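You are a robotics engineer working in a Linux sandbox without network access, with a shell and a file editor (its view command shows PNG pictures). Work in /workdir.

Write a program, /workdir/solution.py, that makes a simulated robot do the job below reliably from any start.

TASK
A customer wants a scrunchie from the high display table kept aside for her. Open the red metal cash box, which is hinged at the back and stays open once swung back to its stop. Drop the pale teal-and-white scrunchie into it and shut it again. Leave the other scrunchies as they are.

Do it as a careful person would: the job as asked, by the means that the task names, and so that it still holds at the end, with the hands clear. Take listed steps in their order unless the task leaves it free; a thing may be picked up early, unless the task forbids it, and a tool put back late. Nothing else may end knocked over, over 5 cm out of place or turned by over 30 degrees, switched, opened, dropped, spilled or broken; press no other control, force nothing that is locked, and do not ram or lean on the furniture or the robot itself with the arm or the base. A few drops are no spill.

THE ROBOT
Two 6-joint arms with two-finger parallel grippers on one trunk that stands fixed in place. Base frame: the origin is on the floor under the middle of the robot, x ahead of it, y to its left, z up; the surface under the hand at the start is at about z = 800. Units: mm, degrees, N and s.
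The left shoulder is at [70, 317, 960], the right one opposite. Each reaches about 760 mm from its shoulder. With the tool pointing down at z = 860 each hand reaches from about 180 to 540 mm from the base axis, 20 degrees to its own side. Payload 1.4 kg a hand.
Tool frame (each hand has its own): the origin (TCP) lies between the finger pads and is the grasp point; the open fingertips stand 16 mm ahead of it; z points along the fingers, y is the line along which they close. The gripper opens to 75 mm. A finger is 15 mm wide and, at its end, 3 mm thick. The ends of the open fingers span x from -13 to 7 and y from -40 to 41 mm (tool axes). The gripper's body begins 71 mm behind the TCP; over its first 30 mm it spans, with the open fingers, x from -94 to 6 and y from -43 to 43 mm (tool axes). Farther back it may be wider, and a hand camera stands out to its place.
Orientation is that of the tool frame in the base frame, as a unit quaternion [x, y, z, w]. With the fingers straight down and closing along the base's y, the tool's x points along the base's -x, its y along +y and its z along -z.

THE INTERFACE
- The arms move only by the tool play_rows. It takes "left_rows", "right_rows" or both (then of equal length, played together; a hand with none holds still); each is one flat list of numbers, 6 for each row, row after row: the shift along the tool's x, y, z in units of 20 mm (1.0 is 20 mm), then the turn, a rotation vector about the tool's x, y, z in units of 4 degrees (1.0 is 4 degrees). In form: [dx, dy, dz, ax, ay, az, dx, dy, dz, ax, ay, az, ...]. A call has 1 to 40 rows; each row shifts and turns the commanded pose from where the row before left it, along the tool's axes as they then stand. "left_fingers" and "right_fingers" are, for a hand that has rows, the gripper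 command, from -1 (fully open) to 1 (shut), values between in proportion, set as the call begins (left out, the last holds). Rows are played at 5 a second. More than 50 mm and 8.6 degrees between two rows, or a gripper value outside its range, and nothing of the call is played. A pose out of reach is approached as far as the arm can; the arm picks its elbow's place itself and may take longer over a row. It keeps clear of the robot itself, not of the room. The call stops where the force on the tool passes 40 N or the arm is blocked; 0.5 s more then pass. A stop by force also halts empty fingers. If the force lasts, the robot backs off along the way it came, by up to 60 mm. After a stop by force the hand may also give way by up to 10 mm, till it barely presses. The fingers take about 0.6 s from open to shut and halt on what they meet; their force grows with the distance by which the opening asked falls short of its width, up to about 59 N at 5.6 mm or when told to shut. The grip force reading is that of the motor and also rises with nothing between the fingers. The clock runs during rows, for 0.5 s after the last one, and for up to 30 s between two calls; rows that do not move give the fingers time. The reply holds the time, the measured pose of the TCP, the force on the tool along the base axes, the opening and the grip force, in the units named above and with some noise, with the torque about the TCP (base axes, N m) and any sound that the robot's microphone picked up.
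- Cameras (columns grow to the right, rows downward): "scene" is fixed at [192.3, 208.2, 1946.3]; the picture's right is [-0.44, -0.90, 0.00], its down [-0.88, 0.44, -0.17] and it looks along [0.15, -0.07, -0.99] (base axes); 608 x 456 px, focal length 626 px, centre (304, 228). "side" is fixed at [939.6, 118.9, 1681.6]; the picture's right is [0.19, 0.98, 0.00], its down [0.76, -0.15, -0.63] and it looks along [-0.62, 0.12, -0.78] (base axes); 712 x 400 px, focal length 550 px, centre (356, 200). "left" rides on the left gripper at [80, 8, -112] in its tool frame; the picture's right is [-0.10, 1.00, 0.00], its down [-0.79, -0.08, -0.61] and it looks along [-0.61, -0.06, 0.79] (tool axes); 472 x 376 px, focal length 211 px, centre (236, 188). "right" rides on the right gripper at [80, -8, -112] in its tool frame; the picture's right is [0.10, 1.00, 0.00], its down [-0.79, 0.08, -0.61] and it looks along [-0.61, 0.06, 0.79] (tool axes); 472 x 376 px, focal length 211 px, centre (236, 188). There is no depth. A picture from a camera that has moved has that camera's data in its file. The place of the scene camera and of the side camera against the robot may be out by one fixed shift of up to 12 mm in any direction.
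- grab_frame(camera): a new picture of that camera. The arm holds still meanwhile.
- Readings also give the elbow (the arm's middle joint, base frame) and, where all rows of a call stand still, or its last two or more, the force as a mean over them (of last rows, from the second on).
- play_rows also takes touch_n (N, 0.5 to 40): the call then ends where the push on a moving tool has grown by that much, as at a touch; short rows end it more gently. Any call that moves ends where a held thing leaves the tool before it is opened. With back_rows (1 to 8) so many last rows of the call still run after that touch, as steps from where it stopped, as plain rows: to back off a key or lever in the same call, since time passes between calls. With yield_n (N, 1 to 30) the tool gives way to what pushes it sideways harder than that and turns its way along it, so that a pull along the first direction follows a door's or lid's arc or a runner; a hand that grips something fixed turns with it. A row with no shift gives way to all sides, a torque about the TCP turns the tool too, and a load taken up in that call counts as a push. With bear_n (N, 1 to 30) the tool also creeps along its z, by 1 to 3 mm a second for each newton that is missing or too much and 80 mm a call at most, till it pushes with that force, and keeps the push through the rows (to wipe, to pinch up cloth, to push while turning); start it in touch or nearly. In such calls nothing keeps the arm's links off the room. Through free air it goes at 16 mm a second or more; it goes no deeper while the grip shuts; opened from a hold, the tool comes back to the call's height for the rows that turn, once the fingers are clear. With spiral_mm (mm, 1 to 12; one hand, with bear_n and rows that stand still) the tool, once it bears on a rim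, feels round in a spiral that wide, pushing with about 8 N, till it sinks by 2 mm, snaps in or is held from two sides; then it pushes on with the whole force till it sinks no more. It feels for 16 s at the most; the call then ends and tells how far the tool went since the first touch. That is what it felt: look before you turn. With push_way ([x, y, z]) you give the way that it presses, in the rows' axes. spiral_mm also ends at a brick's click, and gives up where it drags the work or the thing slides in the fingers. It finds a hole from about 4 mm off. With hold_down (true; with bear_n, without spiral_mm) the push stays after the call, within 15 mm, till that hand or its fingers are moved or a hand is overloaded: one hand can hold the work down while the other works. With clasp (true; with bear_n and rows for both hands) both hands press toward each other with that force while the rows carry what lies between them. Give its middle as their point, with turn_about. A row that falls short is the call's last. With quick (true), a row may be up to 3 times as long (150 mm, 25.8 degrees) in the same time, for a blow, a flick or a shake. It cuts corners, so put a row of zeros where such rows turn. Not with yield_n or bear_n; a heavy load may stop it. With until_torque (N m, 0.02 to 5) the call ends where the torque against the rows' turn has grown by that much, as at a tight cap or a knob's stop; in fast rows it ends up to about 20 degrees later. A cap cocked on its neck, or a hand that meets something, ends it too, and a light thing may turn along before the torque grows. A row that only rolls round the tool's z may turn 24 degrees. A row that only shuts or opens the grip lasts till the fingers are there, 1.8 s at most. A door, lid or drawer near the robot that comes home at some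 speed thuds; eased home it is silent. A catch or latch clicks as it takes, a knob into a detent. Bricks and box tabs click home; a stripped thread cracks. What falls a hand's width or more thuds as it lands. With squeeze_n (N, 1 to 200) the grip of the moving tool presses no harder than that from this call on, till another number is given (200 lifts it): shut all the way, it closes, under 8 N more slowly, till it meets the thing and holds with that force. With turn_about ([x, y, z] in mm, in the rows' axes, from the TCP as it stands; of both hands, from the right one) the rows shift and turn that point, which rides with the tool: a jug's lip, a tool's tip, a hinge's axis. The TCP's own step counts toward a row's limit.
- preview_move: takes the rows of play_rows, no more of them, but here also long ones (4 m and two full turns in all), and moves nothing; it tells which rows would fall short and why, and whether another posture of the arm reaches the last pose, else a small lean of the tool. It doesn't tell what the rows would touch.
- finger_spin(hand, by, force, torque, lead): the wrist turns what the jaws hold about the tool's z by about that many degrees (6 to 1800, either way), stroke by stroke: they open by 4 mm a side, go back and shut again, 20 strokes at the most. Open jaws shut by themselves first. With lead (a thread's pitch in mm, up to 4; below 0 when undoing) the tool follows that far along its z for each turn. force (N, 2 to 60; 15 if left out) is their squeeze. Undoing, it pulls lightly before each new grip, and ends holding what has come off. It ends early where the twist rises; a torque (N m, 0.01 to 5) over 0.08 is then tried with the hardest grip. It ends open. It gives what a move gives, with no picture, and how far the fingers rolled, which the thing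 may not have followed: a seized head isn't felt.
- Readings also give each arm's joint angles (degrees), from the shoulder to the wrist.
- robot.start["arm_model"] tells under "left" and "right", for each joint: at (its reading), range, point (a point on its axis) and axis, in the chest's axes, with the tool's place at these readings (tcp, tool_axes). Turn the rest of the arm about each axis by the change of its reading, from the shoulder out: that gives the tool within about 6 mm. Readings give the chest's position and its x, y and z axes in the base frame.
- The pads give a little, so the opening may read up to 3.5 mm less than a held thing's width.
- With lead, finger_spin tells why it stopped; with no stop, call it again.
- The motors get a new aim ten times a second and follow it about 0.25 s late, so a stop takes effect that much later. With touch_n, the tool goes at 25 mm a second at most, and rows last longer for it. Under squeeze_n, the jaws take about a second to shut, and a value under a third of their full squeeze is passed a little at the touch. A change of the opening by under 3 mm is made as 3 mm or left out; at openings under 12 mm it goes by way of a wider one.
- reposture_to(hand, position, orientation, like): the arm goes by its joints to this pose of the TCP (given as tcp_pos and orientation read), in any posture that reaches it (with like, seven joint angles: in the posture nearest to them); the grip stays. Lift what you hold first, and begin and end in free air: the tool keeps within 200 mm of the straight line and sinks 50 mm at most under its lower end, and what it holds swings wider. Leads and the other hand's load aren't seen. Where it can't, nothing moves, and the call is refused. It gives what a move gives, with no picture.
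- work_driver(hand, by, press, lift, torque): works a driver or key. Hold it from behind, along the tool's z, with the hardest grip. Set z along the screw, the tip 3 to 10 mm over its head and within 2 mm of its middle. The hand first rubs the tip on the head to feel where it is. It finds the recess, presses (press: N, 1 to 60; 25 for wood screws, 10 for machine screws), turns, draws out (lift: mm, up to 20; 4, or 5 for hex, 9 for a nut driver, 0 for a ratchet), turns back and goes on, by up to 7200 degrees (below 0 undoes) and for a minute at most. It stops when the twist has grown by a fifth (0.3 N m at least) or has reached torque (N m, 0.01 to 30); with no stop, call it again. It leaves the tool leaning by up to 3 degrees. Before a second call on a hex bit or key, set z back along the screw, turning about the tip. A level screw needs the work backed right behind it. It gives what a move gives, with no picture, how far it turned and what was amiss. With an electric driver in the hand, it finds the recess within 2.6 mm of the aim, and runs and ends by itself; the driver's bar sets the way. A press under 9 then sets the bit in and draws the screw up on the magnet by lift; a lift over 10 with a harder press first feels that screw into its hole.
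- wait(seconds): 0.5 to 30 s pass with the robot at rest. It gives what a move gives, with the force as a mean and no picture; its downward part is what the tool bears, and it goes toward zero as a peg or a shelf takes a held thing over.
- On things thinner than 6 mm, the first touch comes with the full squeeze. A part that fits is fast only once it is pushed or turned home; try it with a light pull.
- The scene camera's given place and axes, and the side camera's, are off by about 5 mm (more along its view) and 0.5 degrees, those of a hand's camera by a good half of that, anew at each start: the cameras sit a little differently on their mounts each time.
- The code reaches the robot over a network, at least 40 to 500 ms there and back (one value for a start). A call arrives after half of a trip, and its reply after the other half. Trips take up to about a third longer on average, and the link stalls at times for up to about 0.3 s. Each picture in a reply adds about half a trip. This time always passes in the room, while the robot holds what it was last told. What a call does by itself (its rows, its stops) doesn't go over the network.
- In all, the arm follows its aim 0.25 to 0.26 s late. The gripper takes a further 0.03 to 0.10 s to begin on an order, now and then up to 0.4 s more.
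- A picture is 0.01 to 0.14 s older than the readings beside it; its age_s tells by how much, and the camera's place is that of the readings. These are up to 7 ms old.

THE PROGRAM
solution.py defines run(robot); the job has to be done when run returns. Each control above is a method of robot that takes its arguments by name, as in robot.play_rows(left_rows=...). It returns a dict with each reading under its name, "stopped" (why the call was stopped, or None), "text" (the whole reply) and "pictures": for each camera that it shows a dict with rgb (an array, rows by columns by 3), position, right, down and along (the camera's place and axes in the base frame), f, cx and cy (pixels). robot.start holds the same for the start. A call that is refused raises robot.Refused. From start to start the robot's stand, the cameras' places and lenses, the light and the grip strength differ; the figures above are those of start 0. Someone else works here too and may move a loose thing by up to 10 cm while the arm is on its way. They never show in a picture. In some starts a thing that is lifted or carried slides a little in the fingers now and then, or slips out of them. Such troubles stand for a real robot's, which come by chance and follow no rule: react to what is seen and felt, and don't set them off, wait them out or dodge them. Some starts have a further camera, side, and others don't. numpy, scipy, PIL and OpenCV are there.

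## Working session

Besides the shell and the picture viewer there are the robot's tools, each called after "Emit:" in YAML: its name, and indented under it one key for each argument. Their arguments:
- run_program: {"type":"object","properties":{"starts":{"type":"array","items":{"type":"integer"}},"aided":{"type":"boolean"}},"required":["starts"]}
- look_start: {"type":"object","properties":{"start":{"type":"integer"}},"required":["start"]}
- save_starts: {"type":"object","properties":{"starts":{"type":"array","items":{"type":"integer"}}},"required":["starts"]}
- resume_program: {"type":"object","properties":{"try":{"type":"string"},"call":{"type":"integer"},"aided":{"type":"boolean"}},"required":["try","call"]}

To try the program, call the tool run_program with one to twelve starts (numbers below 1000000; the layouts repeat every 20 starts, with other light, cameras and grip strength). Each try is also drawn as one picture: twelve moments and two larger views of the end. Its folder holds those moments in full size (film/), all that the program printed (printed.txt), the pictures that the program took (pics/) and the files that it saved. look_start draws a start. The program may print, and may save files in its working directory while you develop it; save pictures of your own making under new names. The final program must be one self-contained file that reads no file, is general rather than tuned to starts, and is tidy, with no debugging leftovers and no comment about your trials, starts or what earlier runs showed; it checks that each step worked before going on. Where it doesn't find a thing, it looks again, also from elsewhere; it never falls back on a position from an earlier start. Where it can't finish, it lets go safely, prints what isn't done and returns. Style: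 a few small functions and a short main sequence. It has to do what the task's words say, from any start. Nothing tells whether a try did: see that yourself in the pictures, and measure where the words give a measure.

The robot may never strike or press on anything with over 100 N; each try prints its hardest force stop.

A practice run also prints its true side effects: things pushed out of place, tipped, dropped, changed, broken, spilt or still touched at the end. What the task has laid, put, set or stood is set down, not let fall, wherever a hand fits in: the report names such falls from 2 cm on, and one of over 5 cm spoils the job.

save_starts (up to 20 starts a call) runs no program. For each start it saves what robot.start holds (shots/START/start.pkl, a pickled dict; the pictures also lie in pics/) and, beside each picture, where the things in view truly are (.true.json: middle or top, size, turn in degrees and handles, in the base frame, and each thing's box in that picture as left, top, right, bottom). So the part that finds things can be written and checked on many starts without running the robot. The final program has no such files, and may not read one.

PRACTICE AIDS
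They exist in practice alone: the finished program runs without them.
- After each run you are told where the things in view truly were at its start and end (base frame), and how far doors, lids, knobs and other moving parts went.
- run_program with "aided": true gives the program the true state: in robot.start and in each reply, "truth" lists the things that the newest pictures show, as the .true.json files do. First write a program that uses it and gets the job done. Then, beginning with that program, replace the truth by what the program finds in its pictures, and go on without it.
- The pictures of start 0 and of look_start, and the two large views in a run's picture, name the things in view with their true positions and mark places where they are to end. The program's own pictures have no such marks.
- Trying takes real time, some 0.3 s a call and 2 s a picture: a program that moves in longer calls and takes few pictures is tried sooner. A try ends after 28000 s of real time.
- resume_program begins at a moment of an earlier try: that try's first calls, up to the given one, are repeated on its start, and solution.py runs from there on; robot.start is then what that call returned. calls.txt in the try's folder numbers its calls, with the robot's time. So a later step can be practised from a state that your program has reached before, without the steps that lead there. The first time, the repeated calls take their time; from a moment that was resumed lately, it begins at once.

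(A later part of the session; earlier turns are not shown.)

```bash
cd /workdir; cat src/c_job.py
```

```text
# ---------------------------------------------------------------- finding things

TIP = (3, 0, 16)
CLEAR = TABLE + 245  # the fingertips pass over the display at this height
ASIDE = {"left": hand_pose((210, 470, CLEAR), 10, 75), "right": hand_pose((215, -260, CLEAR), 20, 75)}
LOOKOUTS = [hand_pose((200, 100, CLEAR + 15), -25, 72), hand_pose((200, 120, CLEAR + 15), 15, 72),
            hand_pose((300, 130, CLEAR + 15), 15, 65)]  # from the floor under the arm


def in_box(belief, place, heading, pitch, roll=0, point=TIP):
    return belief.box() @ hand_pose(place, heading, pitch, roll, point)


def likeliest(view, guesses, *search):
    """The two guesses whose shadows suit the view best, each with its score and shift."""
    found = [(*view.search(guess, *search), guess) for guess in guesses]
    return sorted(found, key=lambda entry: -entry[0])[:2]


def lid_guesses(belief, loose, lids=(0, LID_STOP)):
    for lid in lids:
        guess = belief.copy()
        guess.loosen("box", loose)
        guess.reset("lid", lid, 1)
        yield guess


def box_guesses(view, belief):
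    """Boxes of every heading, about where the view shows a red patch of their size."""
    def placed(shift, heading):
        guess = belief.copy()
        guess["box"] = (*view.place(belief, TABLE + 40, shift)[:2], belief["box"][2], heading)
        return guess

    _, patch = view.search(placed((0, 0), 0), BOX_PARTS, redness, 400)
    for heading in range(-60, 61, 10):
        yield from lid_guesses(placed(patch, heading), (200, 200, 0, 20))


def lid_agrees(view, belief):
    """How well the colour where an open lid would stand goes with the believed lid, from 0 to 1."""
    shut = [(LID, lambda known: known.lid(0))]
    red = view.shade(belief, lambda known: known.lid(LID_STOP), LID_FACE, redness, shut)
    return red if belief["lid"][0] > 50 else 1 - red


def match_box(view, guesses, reach):
    fits = [(score, *view.fit(guess, BOX_PARTS, redness, ["box", "lid", "tilt"], shift))
            for score, shift, guess in likeliest(view, guesses, BOX_PARTS, redness, reach)]
    score, fitted, share = max(fits, key=lambda fit: fit[0] + fit[2] + lid_agrees(view, fit[1]))
    NOTE("box", view, fitted, BOX_PARTS, redness, score, [f'{f[0] + f[2]:.2f}+{lid_agrees(view, f[1]):.2f}' for f in fits], share)
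    return fitted if score > 0.3 and share > 0.35 else None


def scrunchie_guesses(view, belief):
    guess = belief.copy()
    guess.reset("scrunchie", view.place(belief, TABLE + 150), (300, 300, 100))
    guess.reset("ruffle", 1, 2)
    guess.reset("lean", 0, 1)
    return [guess]


def leaning_guesses(belief):
    yield belief
    for way in np.arange(6) * np.pi / 3:
        guess = belief.copy()
        guess.reset("lean", (35 * np.cos(way), 35 * np.sin(way)), 15)
        yield guess


def spot_scrunchie(view, guesses, reach):
    """Takes a bearing on the teal scrunchie; those from several views give its place."""
    def middle(belief):
        return view.pixels(belief, Belief.scrunchie, [(0, 0, 0)])[0]

    region = (SURROUNDINGS, Belief.spot)
    score, shift, guess = likeliest(view, guesses, SCRUNCHIE_PARTS, tealness, reach, region)[0]
    seen, scale = middle(guess) + shift, view.scale(guess, guess["scrunchie"])
    fitted = guess.fitted(guess, lambda belief: middle(belief) - seen, ["scrunchie", view.name], 10 * scale)
    NOTE("scrunchie", view, fitted, SCRUNCHIE_PARTS, paleness, score, shift, 0)
    return fitted if score > 0.3 else None


def match_scrunchie(views, guesses):
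    """Lays the ring's outline on all the views; of equally good fits, the most level one is taken."""
    fits = []
    for guess in guesses:
        shares = []
        for view in views:
            score, shift = view.search(guess, SCRUNCHIE_PARTS, tealness, 48)
            scale = view.scale(guess, guess["scrunchie"])
            guess, share = view.fit(guess, SCRUNCHIE_PARTS, paleness, ["scrunchie", "ruffle", "lean"], shift,
                                    3 + scale * np.array([12, 6, 4, 3]), max(1, 2 * scale))
            shares.append(share if score > 0.3 else 0)
        fits.append((np.mean(shares) - norm(guess["lean"]) / 300, guess))
    quality, fitted = max(fits, key=lambda fit: fit[0])
    NOTE("scrunchie", view, fitted, SCRUNCHIE_PARTS, paleness, score, ' '.join(f'{f[0]:.2f}' for f in fits), quality)
    return fitted if quality > 0.3 else None


def survey(rig, name, guesses, match):
    """Searches the whole of the fixed cameras' views for a thing, and failing that the hand's."""
    step_aside(rig)
    found = None
    for view in map(rig.view, rig.fixed):
        found = (match(view, [found], 100) if found else match(view, guesses(view, rig.belief), 400)) or found
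    for lookout in LOOKOUTS:
        if not found and rig.move(rig.hand, shifted(lookout, (*rig.hand.foot, 0)), still=1):
            view = rig.look()
            found = match(view, guesses(view, rig.belief), 300)
    if not rig.accept(found):
        raise Unfinished(f"the {name} was not found")


def step_aside(rig):
    """Takes the working hand back, up and out of the fixed cameras' way."""
    hand = rig.where(rig.hand)
    if hand[2, 3] < CLEAR - 30:
        hand = hand @ pose((0, 0, -20))
        rig.move(rig.hand, hand, shifted(hand, (0, 0, CLEAR - hand[2, 3])), step=20)
    rig.move(rig.hand, ASIDE[rig.hand.side])


def sight_box(rig, lids=(LID_STOP,)):
    """Checks the box with the hand's camera; tells whether it was near where it was believed."""
    view = rig.look()
    return rig.accept(match_box(view, lid_guesses(rig.belief, (4, 4, 0, 1), lids), 40))


def sight_front(rig, arm, loose):
    """The same from close before the shut box, by its lock and its body, for its lid glares here."""
    view, guess = rig.view(arm.side), rig.belief.copy()
    guess.loosen("box", loose)
    score, shift = view.search(guess, LOCK_PARTS, plainness, 48)
    guess, share = view.fit(guess, LOCK_PARTS, plainness, ["box"], shift, (4, 3, 2), 0.8)
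    NOTE("box", view, guess, LOCK_PARTS, plainness, score, shift, share)
    return score > 0.3 and share > 0.5 and rig.accept(
        view.fit(guess, BOX_PARTS[:1], redness, ["box"], reaches=(6, 3, 3), hiders=BOX_PARTS)[0])


def on_table(belief):
    """Whether the scrunchie has fallen onto the pale table, against which its outline is no use."""
    x, y, z = apply(inv(belief.box()), belief["scrunchie"])
    return z < 80 and (abs(x) > 90 or abs(y) > 130)


def sight_scrunchie(rig):
    view, belief = rig.look(), rig.belief
    belief.loosen("scrunchie", (5, 5, 0) if on_table(belief) else (1, 1, 0))
    return rig.accept(spot_scrunchie(view, [belief], 48) if on_table(belief)
                      else match_scrunchie([view], [belief]))


def box_is_open(rig):
    """Brings the hand over the box and finds out how it stands."""
    for side in (15, 15, 50, -25):
        rig.move(rig.hand, in_box(rig.belief, (-80, side, 190), 0, 68), still=1)
        rig.restate(rig.hand)
        if sight_box(rig, (0, LID_STOP)):
            return rig.belief["lid"][0] > 50
        survey(rig, "cash box", box_guesses, match_box)
    raise Unfinished("the cash box was not made out from close by")


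def line_up(rig, arm, goal, sight, far, near, tolerance):
    """Runs a hand up to `goal(near)` till it arrives true, for its joints stick and sag.

    Gives the shift that makes a command come true, or None if the target is lost.
    """
    lead = np.zeros(3)
    for _ in range(7):
        run_up = [shifted(goal(out), lead) for out in (far, near)]
        if not (rig.move(arm, *run_up, step=7, still=2) and sight()):
            return None
        error = (goal(near) - rig.where(arm))[:3, 3]
        SAY('servo', error @ rig.belief.box()[:3, :3], lead)
        if np.all(abs(error @ rig.belief.box()[:3, :3]) < tolerance):
            break
        lead += 0.65 * error
    return (rig.belief.true(arm.side, arm.aim) - rig.where(arm))[:3, 3]


# ---------------------------------------------------------------- opening

PIVOT = (-2, 0, 16)  # the fingertips' upper corner
GRASP = np.array([-88, 0, 55])  # where it lies when they hold the lip
PROP = 52  # the helper's opening while it brakes the box
SPARE = {"left": 15, "right": 55}  # reach left unused in the swing; the right elbow has the stands before it


def at_lip(belief, angle, pitch=51, out=0):
    """The hand's pose with the fingertips beside the lid's lip, or `out` mm short of it."""
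    return belief.lid(angle) @ hand_pose((-85 - out, 0, 59), 0, pitch - angle, point=PIVOT)


def holds_lip(rig):
    return 65 < rig.hand.width < 72.5


def pinch_lip(rig):
    """Takes the lip by its ends, which fit narrowly between the open fingers."""
    def goal(out):
        return at_lip(rig.belief, 0, out=out)

    def sight():
        return sight_front(rig, hand, (1, 1, 0, 0.2))

    hand = rig.hand
    rig.move(hand, goal(45), still=1, opening=75)
    found = sight_front(rig, hand, (6, 6, 0, 1.5))
    lead = line_up(rig, hand, goal, sight, 28, 9, (5, 1.1, 2.5)) if found else None
    if lead is None:
        return False
    rig.move(hand, shifted(goal(-3), lead), step=4, still=1)
    calm = hand.aim
    rig.push(hand, calm, (2, 0, 0), step=4)
    for _ in range(6):
        rig.push(hand, calm, (4, 0, 0), step=4)
        if apply(inv(rig.belief.box()) @ rig.where(hand), PIVOT)[2] < GRASP[2] + 1.8:
            break
        calm = shifted(calm, (0, 0, -1.5))
    rig.grip(hand, 0, squeeze_n=200)
    rig.play({hand: [calm]})
    SAY('pinch', rig.hand.width, apply(inv(rig.belief.box()) @ rig.where(rig.hand), PIVOT))
    return holds_lip(rig)


def follow_lip(rig, part):
    """Tells from the hand on the lip where the box is, and its "tilt" or else its "lid"'s angle."""
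    belief, hand = rig.belief, rig.where(rig.hand)
    lip, axis = apply(hand, PIVOT), HEEL if part == "tilt" else HINGE
    heights = np.array([apply(inv(belief.spot()), lip)[2], GRASP[2]]) - axis[2]
    now, shut = np.degrees(np.arcsin(np.clip(heights / norm(GRASP - axis), -1, 1)))
    belief.reset("tilt", 0, 0.05)
    belief.reset("lid", 0, 0.05)
    belief.reset(part, now - shut, 0.8)
    belief["box"] = (*belief["box"][:3], np.degrees(np.arctan2(-hand[0, 1], hand[1, 1])))
    belief["box"] += np.append((lip - apply(belief.lid(), GRASP))[:2], (0, 0))


def lid_is_free(rig):
    """Tells whether the lid alone is lifted: the red inside then shows where the lock would be."""
    follow_lip(rig, "tilt")
    lock = [(-83, y, z) for y in range(-6, 7, 3) for z in range(26, 39, 3)]
    free = holds_lip(rig) and rig.look().shade(rig.belief, Belief.box, lock, redness) > 0.8
    SAY('foot', free, TRUTH.get('cash box lid', {}).get('now'))
    return free


def lift_lip(rig):
    """Lifts the lip a little, and far enough from the trunk for the helper to get under it."""
    hand, belief = rig.hand, rig.belief
    follow_lip(rig, "tilt")
    room = pose((np.clip(450 - rig.spot[0, 3], 0, 100), 0, 0))
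    raised = rig.spot @ room @ turn_about(HEEL, (0, 11, 0)) @ inv(belief.box()) @ rig.where(hand)
    lead = np.array([0, 0, 10.0])
    for _ in range(4):
        rig.move(hand, shifted(raised, lead), step=8, turn=3, still=2)
        error = (raised - rig.where(hand))[:3, 3]
        SHOW(rig, f'tilt {error}')
        if not holds_lip(rig) or np.all(abs(error) < (12, 12, 3)):
            break
        lead += 0.8 * error
    return holds_lip(rig)


def at_wall(rig, out, pitch):
    """The helper's pose with one fingertip on the table and one on the box, or `out` mm short."""
    sign = rig.hand.sign
    return rig.belief.spot() @ hand_pose((-72, 2 * sign, 47), 24 * sign, pitch, 88 * sign,
                                         (0, PROP / 2 * sign, 16 + out))


def way_to_wall(rig):
    """The helper's way there, close to the trunk and clear of the displays."""
    sign = rig.hand.sign
    return [ASIDE[rig.helper.side], hand_pose((150, -120 * sign, 1020), 50 * sign, 56, -10 * sign),
            rig.belief.spot() @ hand_pose((-300, -98 * sign, 180), 41 * sign, 58), at_wall(rig, 75, 27)]


def prop_wall(rig):
    """Sets the helper against the box's front, under the lip."""
    def goal(out):
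        return at_wall(rig, out, pitch)

    def lowest(pitch):
        return [shifted(at_wall(rig, out, pitch), (0, 0, -8)) for out in (50, 0)]

    def sight():
        return sight_front(rig, helper, 0)

    helper = rig.helper
    follow_lip(rig, "tilt")
    if not sight():
        return False
    pitch = rig.pitch_for(helper, lowest, (25, 27, 29, 31))
    lead = line_up(rig, helper, goal, sight, 50, 22, (10, 5, 3))
    if lead is None or not rig.move(helper, shifted(goal(0), lead - (0, 0, 6)), step=5, still=1):
        return False
    rig.push(helper, helper.aim, (5, 0, -4), step=8)
    SHOW(rig, f'stem3 {pitch}')
    return holds_lip(rig)


def pry(rig):
    """Draws the box against the helper's fingertip, which brakes its body, and lifts the lip harder."""
    hand, helper, axes = rig.hand, rig.helper, rig.belief.box()[:3, :3]
    start, post, moved, lift = hand.read, helper.read, np.zeros(3), 7
    for step in range(20):
        push = min(10 + 6 * step, 23)
        pull = hand.strain(axes @ (-push - 1, 0, lift)) @ shifted(start, axes @ (moved * (1, 0, 1)))
        brake = helper.strain(axes @ (push, 0.15 * push * hand.sign, -3 - 0.27 * push)) @ post
        done = rig.play({hand: [pull], helper: [brake]}, step=10, turn=2, still=2)
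        jump = (hand.read - start)[:3, 3] @ axes - moved
        moved += jump
        SHOW(rig, f'pull {push} {lift:.1f} {norm((helper.aim - helper.read)[:3, 3]):.0f}')
        gave = jump[2] > 7 or norm(jump) > 14 or moved[2] > 27
        if gave or not done or not holds_lip(rig) or lid_is_free(rig):
            break
        lift += 1.3 if jump[2] < 2.5 else 0.3
    rig.relax(hand, helper)
    SHOW(rig, f'pull end')


def free_catch(rig):
    """A firm catch outweighs the box, and then it takes both hands to free it."""
    helper = rig.helper
    if lift_lip(rig) and not lid_is_free(rig):
        way = way_to_wall(rig)
        if rig.move(helper, *way, opening=PROP) and prop_wall(rig):
            pry(rig)
        rig.move(helper, rig.where(helper) @ pose((0, 0, -40)), step=8)
        passed = 1 + np.argmin([norm((goal - rig.where(helper))[:3, 3]) for goal in way])
        rig.move(helper, *way[:passed][::-1], step=20)
        rig.restate(helper)
    if not lid_is_free(rig):
        return False
    follow_lip(rig, "lid")
    rig.move(rig.hand, at_lip(rig.belief, 22, 56), step=8, still=2)
    return lid_is_free(rig)


def slide_box(rig, part):
    """Slides the box by its lip back to its spot, where the lid swings clear of its neighbours."""
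    for _ in range(4):
        follow_lip(rig, part)
        off = inv(rig.belief.spot()) @ rig.spot
        SHOW(rig, f'slide {off[:2, 3]} {apply(off, HINGE)[1]:.1f}')
        if not holds_lip(rig) or np.all(np.abs([*off[:2, 3], apply(off, HINGE)[1]]) < (12, 6, 5)):
            break
        goal = rig.spot @ inv(rig.belief.spot()) @ rig.belief.true(rig.hand.side, rig.hand.aim)
        rig.move(rig.hand, goal, step=5, turn=2, still=1)
    return holds_lip(rig)


def swing_open(rig):
    """Takes the lip along its arc, with the hand tilting along as far as it can.

    A hand that lags too much would roll off the lip; it stops short, and the lid sinks to its stop.
    """
    steepest = [rig.pitch_for(rig.hand, lambda pitch: [at_lip(rig.belief, angle, pitch)], range(78, 33, -4),
                              SPARE[rig.hand.side]) for angle in (45, 85, LID_STOP)]
    angles = np.linspace(rig.belief["lid"][0] + 3, LID_STOP, 37)
    pitches = np.interp(angles, (10, 45, 85, LID_STOP), (50, *steepest))
    rig.move(rig.hand, *[at_lip(rig.belief, angle, pitch) for angle, pitch in zip(angles, pitches)
                         if angle < max(90, pitch + 42)], step=10, still=2, squeeze_n=30)
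    SHOW(rig, f'swing {steepest}')


def let_go(rig):
    rig.relax(rig.hand)
    rig.grip(rig.hand, 75)
    rig.move(rig.hand, shifted(rig.where(rig.hand), rig.belief.spot()[:3, :3] @ (-50, 0, 15)), step=12)
    rig.belief.reset("tilt", 0, 0.05)
    rig.belief.loosen("box", (5, 5, 0, 2))


def open_box(rig):
    if box_is_open(rig):
        return True
    if pinch_lip(rig):
        if rig.spot is None:
            rig.spot = rig.belief.spot() @ pose((0, 2, 0))
        if free_catch(rig) and slide_box(rig, "lid"):
            swing_open(rig)
        elif slide_box(rig, "tilt"):
            rig.belief.reset("tilt", 0, 0.05)
            rig.move(rig.hand, at_lip(rig.belief, 0), step=5, still=1)
    let_go(rig)
    return box_is_open(rig)


# ---------------------------------------------------------------- the scrunchie

ASTRIDE = 54  # the opening that puts one finger into the ring's middle


def astride(wall, heading, roll, pitch, out=None):
    """The hand's pose astride a ring's wall, `out` mm short of it, or else clear above it."""
    slope, roll_sine, pitch_sine, pitch_cosine = np.radians(min(90, pitch + 10)), *np.sin(
        np.radians([roll, pitch, 90 - pitch]))
    ahead, tip = 12 * pitch_cosine * abs(roll_sine), max(wall[2] - 12 * pitch_sine, TABLE + 7)
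    if out is None:
        out = max(80, (CLEAR - tip) / np.sin(slope))
    place = (ahead - out * np.cos(slope), 0, tip + out * np.sin(slope))
    return pose((*wall[:2], 0), (0, 0, heading)) @ hand_pose(place, 0, pitch, roll, (2, 0, 15))


def far_off(rig):
    return rig.hand.distance(rig.belief["scrunchie"]) > 560


def ring_grasp(rig):
    """Where to take the scrunchie's wall, and the hand's heading and roll for it.

    That is at its right; at its top if it leans; at its front if it is far off or down beside the tray.
    """
    belief, lean = rig.belief, rig.belief["lean"]
    heading = rig.hand.bearing(belief["scrunchie"]) if far_off(rig) else belief["box"][3]
    way = heading + (180 + 5 * rig.hand.sign if far_off(rig) or on_table(belief) else -90)
    if norm(lean) > 15:
        way = np.degrees(np.arctan2(lean[0], -lean[1]))
    wall = apply(belief.scrunchie() @ pose(turn=(0, 0, way)), (29, 0, 0))
    return wall, heading, (heading - way) % 180 - 90


def at_ring(rig, pitch, out=None):
    return astride(*ring_grasp(rig), pitch, out)


def holds_scrunchie(rig):
    return 4 < rig.hand.width < 40


def ring_pitch(rig, flat=False):
    """The steepest pitch that reaches the scrunchie with some to spare, or else the flattest."""
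    def path(pitch):
        return [at_ring(rig, pitch + (-6 if flat else 3), out) for out in (None, 50, 0)]

    return rig.pitch_for(rig.hand, path, range(60, 80, 5) if flat else range(78, 25, -5))


def locate_scrunchie(rig):
    """Looks at it from two places above, which gives its height and tells whether it leans."""
    survey(rig, "teal scrunchie", scrunchie_guesses, spot_scrunchie)
    pitch, (_, heading, roll), views = ring_pitch(rig), ring_grasp(rig), []
    for side in (50, -30):
        above = apply(pose(rig.belief["scrunchie"], (0, 0, heading)), (-20, side, 0))
        rig.move(rig.hand, astride(above, heading, roll if far_off(rig) else 0, pitch),
                 still=1, opening=ASTRIDE)
        views.append(rig.look())
        if not rig.accept(spot_scrunchie(views[-1], [rig.belief], 160)):
            return False
    return on_table(rig.belief) or rig.accept(match_scrunchie(views, leaning_guesses(rig.belief)))


def pick_scrunchie(rig, pitch):
    def goal(out=None):
        return at_ring(rig, pitch, out)

    hand = rig.hand
    rig.move(hand, goal())
    lead = line_up(rig, hand, goal, lambda: sight_scrunchie(rig), 60, 35, (3, 3, 5))
    if lead is not None and rig.move(hand, shifted(goal(0), lead), step=6, still=2):
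        SAY('down', (goal(0) - rig.where(hand))[:3, 3] @ goal(0)[:3, :3], hand.force)
        rig.grip(hand, 0, squeeze_n=20)
        SAY('grip', hand.width)
    rig.move(hand, goal(), step=10)
    return holds_scrunchie(rig)


def way_to_floor(rig, pitch):
    """The hand's way over the box and down, steep enough to fit in, till the ring is on its floor."""
    belief, (_, heading, roll), steep = rig.belief, ring_grasp(rig), max(pitch, 62)
    held = inv(at_ring(rig, pitch, 0)) @ belief.scrunchie()
    ring = apply(hand_pose((0, 0, 0), 0, steep, roll, TIP) @ held, SCRUNCHIE.ends)
    return [in_box(belief, (20, 130, 240), heading - belief["box"][3], pitch, roll),
            in_box(belief, (-25, 20, 170), 0, steep, roll),
            in_box(belief, (5, 20, 3 - ring[..., 2].min()), 0, steep, roll)]


def carry_scrunchie(rig, pitch):
    """Takes it over the box; tells whether it is still held and the box stands open below it."""
    rig.move(rig.hand, *way_to_floor(rig, pitch)[:2], step=20, still=1)
    return (sight_box(rig) or box_is_open(rig)) and holds_scrunchie(rig)


def lay_scrunchie(rig, resting):
    """Lets it go just short of the hand's pose in which it would rest, and draws back."""
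    def short(out):
        return shifted(resting @ pose((0, 0, -out / 2)), (0, 0, out / 2))

    hand = rig.hand
    rig.move(hand, short(80), step=15)
    rig.move(hand, short(40), step=12)
    rig.move(hand, short(9), step=6, still=1)
    SHOW(rig, 'laid')
    rig.relax(hand)
    rig.grip(hand, ASTRIDE)
    rig.move(hand, resting @ pose((0, 0, -45)), short(110), step=15)


def put_back(rig):
    """Returns the scrunchie to where it was taken from, if it is held."""
    if holds_scrunchie(rig):
        step_aside(rig)
        pitch = ring_pitch(rig, flat=on_table(rig.belief))
        rig.move(rig.hand, at_ring(rig, pitch))
        lay_scrunchie(rig, at_ring(rig, pitch, 0))


def scrunchie_in_box(rig):
    """Tells whether teal shows on the floor of the box and none across its rim."""
    view = rig.look()
    floor, rim = (view.shade(rig.belief, Belief.box, part, tealness) for part in (BOX_FLOOR, BOX_RIM))
    SAY('in box', f'{floor:.3f} {rim:.3f}')
    return floor > 0.02 > rim


def stow_scrunchie(rig):
    if locate_scrunchie(rig):
        pitch = ring_pitch(rig, flat=on_table(rig.belief))
        SAY('pitch', pitch)
        if pick_scrunchie(rig, pitch) and carry_scrunchie(rig, pitch):
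            lay_scrunchie(rig, way_to_floor(rig, pitch)[-1])
    put_back(rig)
    return box_is_open(rig) and scrunchie_in_box(rig)


# ---------------------------------------------------------------- shutting

CAGE = 62  # the opening with the lid's edge between the fingers


def at_edge(rig, angle, pitch, depth, upper, gap=0):
    """The pose with the lid's front edge between the fingers, `depth` mm up the upper or lower pad.

    An arm that comes from far to one side keeps some of its slant, so as to reach.
    """
    edge, pad = ((-80, 58, 78), CAGE / 2 - gap) if upper else ((-83, 58, 53), -CAGE / 2)
    sign, slant = rig.hand.sign, rig.hand.bearing(rig.belief["box"]) - rig.belief["box"][3]
    kept = pose(turn=(0, (slant - np.clip(slant, -28, 28)) * sign, 0))
    return (rig.belief.lid(angle) @ hand_pose(edge, 0, pitch - angle, 90 * sign) @ kept
            @ pose((-3, -pad * sign, depth - 16)))


def lower_lid(rig):
    """Tips the lid forward with the upper finger and lets it down on the lower one."""
    def around(depth, pitch):
        return at_edge(rig, LID_STOP, pitch, depth, True, 10)

    hand = rig.hand
    top = rig.pitch_for(hand, lambda pitch: [around(-25, pitch), around(25, pitch)], range(70, 39, -5), 15)
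    middle = rig.pitch_for(hand, lambda pitch: [at_edge(rig, 80, pitch, 25, True)], range(66, 44, -5), 15)
    before = shifted(around(-25, top), rig.belief.box()[:3, :3] @ (-110, -5, 35))
    rig.move(hand, before, around(-25, top), still=1, opening=CAGE)
    if not (sight_box(rig) and rig.move(hand, around(25, top), step=8, still=1)):
        rig.move(hand, around(-25, top), before, step=12)
        return
    SHOW(rig, f'caged {top} {middle}')
    tipping = [at_edge(rig, angle, np.interp(angle, (80, LID_STOP), (middle, top)), 25, True)
               for angle in range(LID_STOP, 74, -5)]
    sinking = [at_edge(rig, angle, np.interp(angle, (10, 60), (44, middle)),
                       np.interp(angle, (10, 60), (22, 30)), False) for angle in range(60, 9, -5)]
    rig.move(hand, *tipping, step=6)
    SHOW(rig, 'tipped')
    rig.move(hand, *sinking, step=9, still=1)
    SHOW(rig, 'low')
    rig.move(hand, at_edge(rig, 4, 44, 18, False), step=5, still=1)
    SHOW(rig, 'down')
    for _ in range(2):
        if rig.move(hand, at_edge(rig, 1, 44, -22, False), step=4, opening=75):
            break
    rig.move(hand, in_box(rig.belief, (-90, 40, 140), 0, 60, 70 * hand.sign))


def press_lid(rig):
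    """Presses the lid's front down till the catch takes."""
    hand, above = rig.hand, in_box(rig.belief, (-58, 0, 125), 0, 70)
    rig.move(hand, above, opening=0)
    rig.move(hand, in_box(rig.belief, (-58, 0, 81), 0, 70), step=8, still=1)
    calm = hand.aim
    for force in range(5, 26, 5):
        if not rig.clicked:
            rig.push(hand, calm, (0, 0, -force), step=5)
            SHOW(rig, f'press {force}')
    rig.move(hand, above, step=12)


def shut_box(rig):
    rig.clicked = False
    if box_is_open(rig):
        lower_lid(rig)
        if box_is_open(rig):
            return False
    if not rig.clicked:
        press_lid(rig)
        box_is_open(rig)
    return rig.belief["lid"][0] < (50 if rig.clicked else 2)


# ---------------------------------------------------------------- the job

def run(robot):
    rig = Rig(robot)
    to_do = {"open the cash box": open_box, "put the teal scrunchie into it": stow_scrunchie,
             "shut the cash box": shut_box}
    try:
        rig.play({arm: [ASIDE[side]] for side, arm in rig.arms.items()})
        survey(rig, "cash box", box_guesses, match_box)
        rig.share_work()
        for name, step in list(to_do.items()):
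            if not any(SAY('TRY', name) or step(rig) for _ in range(5)):
                break
            del to_do[name]
    except (Unfinished, robot.Refused) as reason:
        print("Stopped:", reason)
        put_back(rig)
    SHOW(rig, 'end')
    rig.grip(rig.hand, 75)
    step_aside(rig)
    print("Not done: " + ", ".join(to_do) if to_do else "Done.")
```

```bash
cd /workdir; cat src/x_exp.py; grep -v '^  ! ' runs/073_start4015/out.txt | cut -c1-200 | tail -70; ls runs/073_start4015; cat runs/073_start4015/printed.txt | tail
```

```text
DONE = set()
def RNG(rig): return np.random.default_rng(int(abs(rig.robot.start['pictures']['scene']['position'][0]) * 10) + len(DONE))
plain_carry = carry_scrunchie
def carry_scrunchie(rig, pitch):
    if 'drop' in DONE: return plain_carry(rig, pitch)
    DONE.add('drop')
    a, b = rig.where(rig.hand), way_to_floor(rig, pitch)[0]
    f = RNG(rig).uniform(-0.3, 1.0); g = shifted(a, (b - a)[:3, 3] * max(f, 0) + (0, 0, 150 * min(f, 0)))
    rig.move(rig.hand, g, step=20); rig.grip(rig.hand, 40); rig.grip(rig.hand, 0, squeeze_n=20)
    SAY('DROP', f'{f:.2f}'); print('drop at', round(f, 2))
    return plain_carry(rig, pitch)
plain_survey = survey
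def survey(rig, name, *a):
    plain_survey(rig, name, *a)
    if name not in DONE:
        DONE.add(name); w = RNG(rig).uniform(0, 6.28); d = 90 * np.array([np.cos(w), np.sin(w)])
        key = 'box' if name == 'cash box' else 'scrunchie'; v = rig.belief[key]; v[:2] += d; rig.belief[key] = v
        SAY('MOVED', name, d)
plain_init = Rig.__init__
def init(self, robot):
    plain_init(self, robot); self.fixed = ['scene']
Rig.__init__ = init
slide [ 7.8 -8.6] -11.6  r [-83.    0.  107.3] F[-1.1  1.8 -1. ] w69.8 box [ 4.4 16.5  1. ] 4.0 0 lid 18.1
slide [ 6.7 -7.5] -10.2  r [-83.1   0.  107. ] F[-5.4 -0.7 -0.9] w69.8 box [ 4.3 16.5  1. ] 4.0 0 lid 18.2
slide [ 3.6 -3.6] -5.6  r [-83.1   0.  107.1] F[-5.5 -0.9 -0.3] w69.8 box [ 6.5 13.2  1. ] 3.0 0 lid 18.1
swing [70, 46, 38]  r [ 69.6   1.9 220.6] F[-1.  -1.6 -1.2] w33.8 box [8.4 7.2 0. ] 5.0 0 lid 105.0
restate right [-0.9  0.8 -0.3] [ 0.1  0.1 -0.2]
  fit14 box right 0.45 ['1.12+0.01', '1.29+0.99'] sh 0.84 tilt 0.0 lid 105.6/105.0 err [-17.   -0.2   5.5  -2.7]
TRY put the teal scrunchie into it
  fit15 scr scene 1.08 [ 40 100] sh 0.00 [1.] lean [0. 0.]/1 err [-27.   -2.  -23.1]
MOVED teal scrunchie [89.2 12.3]
  fit16 scr right 0.58 [-48 -12] sh 0.00 [1.] lean [0. 0.]/1 err [69.7 -0.6 37.3]
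  fit17 scr right 0.40 [-32  44] sh 0.00 [1.] lean [0. 0.]/56 err [91.2  9.9 42.1]
  fit18 scr right 0.47 0.41 0.23 0.16 0.18 0.21 0.25 0.19 sh 0.41 [5.5] lean [-0.3 -1.1]/56 err [42.8 -3.1 56.4]
pitch 33
  fit19 scr right 0.49 0.36 sh 0.36 [4.7] lean [-0.1 -0.2]/45 err [ 33.5 -10.8  65.5]
servo [-4.6 -6.7 -6.6] [0. 0. 0.]
  fit20 scr right 0.43 0.47 sh 0.47 [4.7] lean [ 0.2 -0.1]/45 err [ 31.2 -10.4  66.1]
servo [1.6 5.7 1.1] [-4.8 -2.1 -4.3]
  fit21 scr right 0.45 0.47 sh 0.47 [4.5] lean [ 0.3 -0.1]/45 err [29.5 -9.8 66.2]
servo [-0.7  0.7 -1.8] [-2.   0.5 -3.6]
down [-0.4  3.9  3.8] [-8.3 -3.1 -1.2]
grip 0.0
  fit22 box right 0.58 ['1.08+0.00', '1.40+1.00'] sh 0.83 tilt -0.0 lid 105.8/105.0 err [-18.9 -11.3   4.8  -3.2]
in box 0.000 0.001
TRY put the teal scrunchie into it
  fit23 scr scene 1.07 [40 88] sh 0.00 [1.] lean [0. 0.]/32 err [-26.8  -2.2 -12.1]
  fit24 scr right 0.41 [-72 -12] sh 0.00 [1.] lean [0. 0.]/32 err [-15.7 -14.4  70.1]
  fit25 scr right 0.94 [-24 -24] sh 0.00 [1.] lean [0. 0.]/32 err [-13.1 -14.2  69.4]
  fit26 scr right 0.88 0.76 0.85 0.19 0.51 0.80 0.51 0.87 sh 0.87 [5.9] lean [ 17.5 -24.5]/32 err [36.4  0.5 36.8]
pitch 28
restate right [-4.2 -1.2 -2.1] [ 0.9  0.9 -0.3]
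  fit27 box right 0.57 ['0.97+0.00', '1.43+1.00'] sh 0.86 tilt -0.0 lid 105.3/105.0 err [-8.8 -3.2  5.6 -1. ]
in box 0.000 0.001
TRY put the teal scrunchie into it
  fit28 scr scene 1.07 [40 88] sh 0.00 [1.] lean [0. 0.]/32 err [-18.4   0.7 -12. ]
  fit29 scr right 0.52 [-72 -24] sh 0.00 [1.] lean [0. 0.]/32 err [ -6.2 -16.4  70.7]
  fit30 scr right 0.89 [ -8 -16] sh 0.00 [1.] lean [0. 0.]/32 err [ -2.9 -17.1  70. ]
  fit31 scr right 0.83 0.78 0.88 0.63 0.50 0.86 0.89 0.88 sh 0.89 [4.2] lean [ 11.8 -22.6]/32 err [25.4 -6.2 42.2]
pitch 28
restate right [-2.1 -1.6  2.8] [-0.2 -0.3  0.1]
  fit32 box right 0.55 ['0.94+0.00', '1.43+1.00'] sh 0.88 tilt -0.0 lid 105.3/105.0 err [-6.2  0.7  6.6  0.7]
in box 0.000 0.001
TRY put the teal scrunchie into it
  fit33 scr scene 1.07 [40 88] sh 0.00 [1.] lean [0. 0.]/32 err [-13.9   0.8 -12. ]
  fit34 scr right 0.48 [-68 -20] sh 0.00 [1.] lean [0. 0.]/32 err [ -2.7 -14.7  66. ]
  fit35 scr right 0.90 [-12 -20] sh 0.00 [1.] lean [0. 0.]/32 err [  0.3 -14.8  65.6]
  fit36 scr right 0.86 0.79 0.83 0.43 0.51 0.88 0.88 0.86 sh 0.88 [5.5] lean [ 12.7 -20.5]/32 err [27.5 -4.5 39.4]
pitch 28
restate right [-1.3  0.2 -2.4] [ 0.4  0.  -0.1]
  fit37 box right 0.57 ['0.99+0.00', '1.45+1.00'] sh 0.87 tilt -0.0 lid 105.3/105.0 err [-3.4  3.3  7.3  2.1]
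in box 0.000 0.001
TRY put the teal scrunchie into it
  fit38 scr scene 1.08 [40 88] sh 0.00 [1.] lean [0. 0.]/32 err [ -9.8   0.9 -12. ]
  fit39 scr right 0.66 [-64 -16] sh 0.00 [1.] lean [0. 0.]/32 err [  0.7 -13.1  64.1]
  fit40 scr right 0.94 [-28  -4] sh 0.00 [1.] lean [0. 0.]/32 err [  2.7 -13.2  63.8]
  fit41 scr right 0.92 0.54 0.45 0.42 0.14 0.46 0.48 0.47 sh 0.54 [3.2] lean [ 0.6 -0.4]/32 err [ -4.6 -20.8  68.3]
pitch 43
  fit42 scr right 0.78 0.53 sh 0.53 [2.8] lean [ 1.6 -0.2]/32 err [ -3.7 -18.9  65.1]
servo [0.2 1.9 6.2] [0. 0. 0.]
  fit43 scr right 0.81 0.59 sh 0.59 [2.8] lean [ 2.2 -0.5]/32 err [ -0.9 -17.3  62.4]
servo [2.1 4.  1. ] [0.6 1.  4. ]
  fit44 scr right 0.82 0.65 sh 0.65 [2.6] lean [ 2.7 -1.1]/32 err [  3.2 -15.   59.3]
servo [ 1.1  3.4 -0.4] [3.  2.7 4.6]
  fit45 scr right 0.79 0.70 sh 0.70 [2.5] lean [ 3.2 -1.6]/32 err [  6.7 -12.6  56.8]
servo [-1.5  0.7  1.7] [4.7 4.4 4.4]
down [-1.2 -2.1  0.1] [-7.9 -3.5 -2.2]
grip 0.0
restate right [-2.7  1.5  8.1] [-0.6 -0.7  0.9]
  fit46 box right 0.52 ['1.08+0.00', '1.35+1.00'] sh 0.83 tilt -0.0 lid 105.5/105.0 err [-2.8  2.6 10.2  2.9]
in box 0.000 0.001
end  r [-77.9  19.4 183. ] F[8.3 8.1 5.1] w0.0 box [ 9.4  5.7 -0. ] 5.0 0 lid 105.0
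calls.txt
film
film.png
fit000.jpg
fit001.jpg
fit002.jpg
fit003.jpg
fit004.jpg
fit005.jpg
fit006.jpg
fit007.jpg
fit008.jpg
fit009.jpg
fit010.jpg
fit011.jpg
fit012.jpg
fit013.jpg
fit014.jpg
fit015.jpg
fit016.jpg
fit017.jpg
fit018.jpg
fit019.jpg
fit020.jpg
fit021.jpg
fit022.jpg
fit023.jpg
fit024.jpg
fit025.jpg
fit026.jpg
fit027.jpg
fit028.jpg
fit029.jpg
fit030.jpg
fit031.jpg
fit032.jpg
fit033.jpg
fit034.jpg
fit035.jpg
fit036.jpg
fit037.jpg
fit038.jpg
fit039.jpg
fit040.jpg
fit041.jpg
fit042.jpg
fit043.jpg
fit044.jpg
fit045.jpg
fit046.jpg
log.pkl
out.txt
pics
printed.txt
solution.py
Not done: put the teal scrunchie into it, shut the cash box
```

```bash
cd /workdir; cat src/b_move.py
```

```text
# ---------------------------------------------------------------- moving

class Unfinished(Exception):
    """A step that could not be done."""


class Arm:
    STIFFNESS = (80, 80, 80, 80, 10, 10, 10)  # of each joint, in N m per radian

    def __init__(self, side, start):
        self.side, self.model, self.chest = side, start["arm_model"][side], pose(start["chest position"])
        self.foot = apply(self.chest, self.model["point"][0])[:2]
        self.sign = 1 if side == "left" else -1
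        self.note(start)
        self.aim, self.adrift = self.read, False
        self.mount = inv(self.read) @ camera_pose(start["pictures"][side])

    def note(self, reply):
        self.read = pose(reply[self.side + "_tcp_pos"])
        self.read[:3, :3] = Rotation.from_quat(reply[self.side + "_orientation"]).as_matrix()
        self.width, self.force = reply[self.side + "_width"], np.array(reply[self.side + "_ft_force"])
        self.angles = np.array(reply[self.side + "_joint angles"])

    def distance(self, place):
        return norm(place[:2] - self.foot)

    def bearing(self, place):
        return np.degrees(np.arctan2(*(place[:2] - self.foot)[::-1]))

    def strain(self, force, torque=(0, 0, 0)):
        """What to put before the command so that the soft joints exert this force and torque."""
        chain, strain = self.chest, np.eye(4)
        for point, axis, turn, stiffness in zip(self.model["point"], self.model["axis"],
                                                self.angles - self.model["at"], self.STIFFNESS):
            at, along = apply(chain, point), chain[:3, :3] @ axis
            load = along @ (np.cross(self.read[:3, 3] - at, force) / 1000 + torque)
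            strain = strain @ turn_about(at, along * np.degrees(load / stiffness))
            chain = chain @ turn_about(point, np.multiply(axis, turn))
        return strain


def poses_between(start, goal, count):
    """The steps of a straight line with an even turn."""
    step, turn = (goal - start)[:3, 3] / count, turn_of(inv(start) @ goal) / count
    return [pose(step * k) @ start @ pose(turn=turn * k) for k in range(1, count + 1)]


def rows_along(poses):
    steps = [inv(before) @ after for before, after in zip(poses, poses[1:])]
    return np.ravel([(step[:3, 3] / 20, turn_of(step) / 4) for step in steps]).round(7).tolist()


def shifted(matrix, shift):
    return pose(shift) @ matrix


class Rig:
    """The robot together with the belief about it and its surroundings."""

    def __init__(self, robot):
        self.robot, self.belief, self.clicked, self.spot = robot, Belief(), False, None
        self.arms = {side: Arm(side, robot.start) for side in ("left", "right")}
        self.hand, self.helper = self.arms.values()
        self.fixed = [name for name in ("scene", "side") if name in robot.start["pictures"]]

    def share_work(self):
        """The arm that is nearer to the box does the work, and the other one helps."""
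        self.hand, self.helper = sorted(self.arms.values(), key=lambda arm: arm.distance(self.belief["box"]))
        self.view(self.helper.side)

    def accept(self, belief):
        """Takes over a new belief; tells whether there was one."""
        self.belief = belief or self.belief
        return belief is not None

    def where(self, arm):
        return self.belief.true(arm.side, arm.read)

    def view(self, camera):
        """A new picture; a hand's camera is first checked against the fingers that it sees."""
        arm, reply = self.arms.get(camera), self.robot.grab_frame(camera=camera)
        self.clicked |= "click" in reply["text"]
        view = View(camera, reply["pictures"][camera], arm, None if arm is self.hand else self.hand)
        if arm and arm.width > 40:
            belief, share = view.fit(self.belief, view.gripper[:4], darkness, [], reaches=(10, 6, 3, 3))
            if share > 0.45:
                self.belief = belief
        if arm:
            self.belief.loosen(camera + " wrist", (0.8, 0.8, 0.8, 0.3, 0.3, 0.3))
        return view

    def look(self):
        return self.view(self.hand.side)

    def send(self, lines, opening=None, **options):
        """Plays each arm's line of poses in one call; tells whether it ran to its end."""
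        rows = {arm.side + "_rows": rows_along(line) for arm, line in lines.items()}
        if opening is not None:
            options.update({arm.side + "_fingers": 1 - opening / 37.5 for arm in lines})
        reply = self.robot.play_rows(**rows, **options)
        self.clicked |= "click" in reply["text"]
        short = re.search(r"out of reach.*?row (\d+)", reply["text"])
        for arm, line in lines.items():
            arm.aim = line[int(short[1]) if short else -1]
        for arm in self.arms.values():
            arm.note(reply)
            if reply["stopped"] or arm.side + " hand out of reach" in reply["text"]:
                arm.aim, arm.adrift = arm.read, True
        return not (reply["stopped"] or short)

    def play(self, paths, step=30, turn=6, still=0, **options):
        """Takes each arm through its list of poses (as read); tells whether all rows were played."""
        lines = {arm: [arm.aim] for arm in paths}
        for goals in zip(*paths.values()):
            gaps = [inv(line[-1]) @ goal for line, goal in zip(lines.values(), goals)]
            count = 1 + int(max(max(norm(gap[:3, 3]) / step, norm(turn_of(gap)) / turn) for gap in gaps))
            for line, goal in zip(lines.values(), goals):
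                line += poses_between(line[-1], goal, count)
        for line in lines.values():
            line += line[-1:] * still
        return all(self.send({arm: lines[arm][first:first + 41] for arm in lines}, **options)
                   for first in range(0, len(line) - 1, 40))

    def restate(self, arm):
        """Sets the command outright, as it is known only roughly after a call was cut short."""
        if arm.adrift:
            before = arm.read
            turn = Rotation.from_matrix(arm.aim[:3, :3]).as_quat()
            try:
                arm.note(self.robot.reposture_to(hand=arm.side, position=arm.aim[:3, 3].tolist(),
                                                 orientation=turn.tolist(), like=arm.angles.tolist()))
                arm.adrift = False
            except self.robot.Refused as reason:
                print("The command stays as it is:", reason)
            SAY('restate', arm.side, (arm.read - before)[:3, 3], turn_of(inv(before) @ arm.read))

    def move(self, arm, *goals, **options):
        return self.play({arm: [self.belief.read(arm.side, goal) for goal in goals]}, **options)

    def grip(self, arm, opening, **options):
        self.play({arm: [arm.aim]}, still=5, opening=opening, **options)

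    def push(self, arm, calm, force, **options):
        """Lets the hand press from a calm command with a force given in the box's axes."""
        self.play({arm: [arm.strain(self.belief.spot()[:3, :3] @ force) @ calm]}, still=1, **options)

    def relax(self, *arms):
        self.play({arm: [arm.read] for arm in arms}, step=8)

    def pitch_for(self, arm, path, pitches, spare=0):
        """The first of the pitches at which the arm reaches `spare` mm beyond the poses of `path(pitch)`."""
        beyond = pose(self.belief.spot()[:3, 0] * spare)
        for pitch in pitches:
            goals = [arm.aim] + [self.belief.read(arm.side, beyond @ goal) for goal in path(pitch)]
            if "fall short" not in self.robot.preview_move(**{arm.side + "_rows": rows_along(goals)})["text"]:
                break
        return pitch
```

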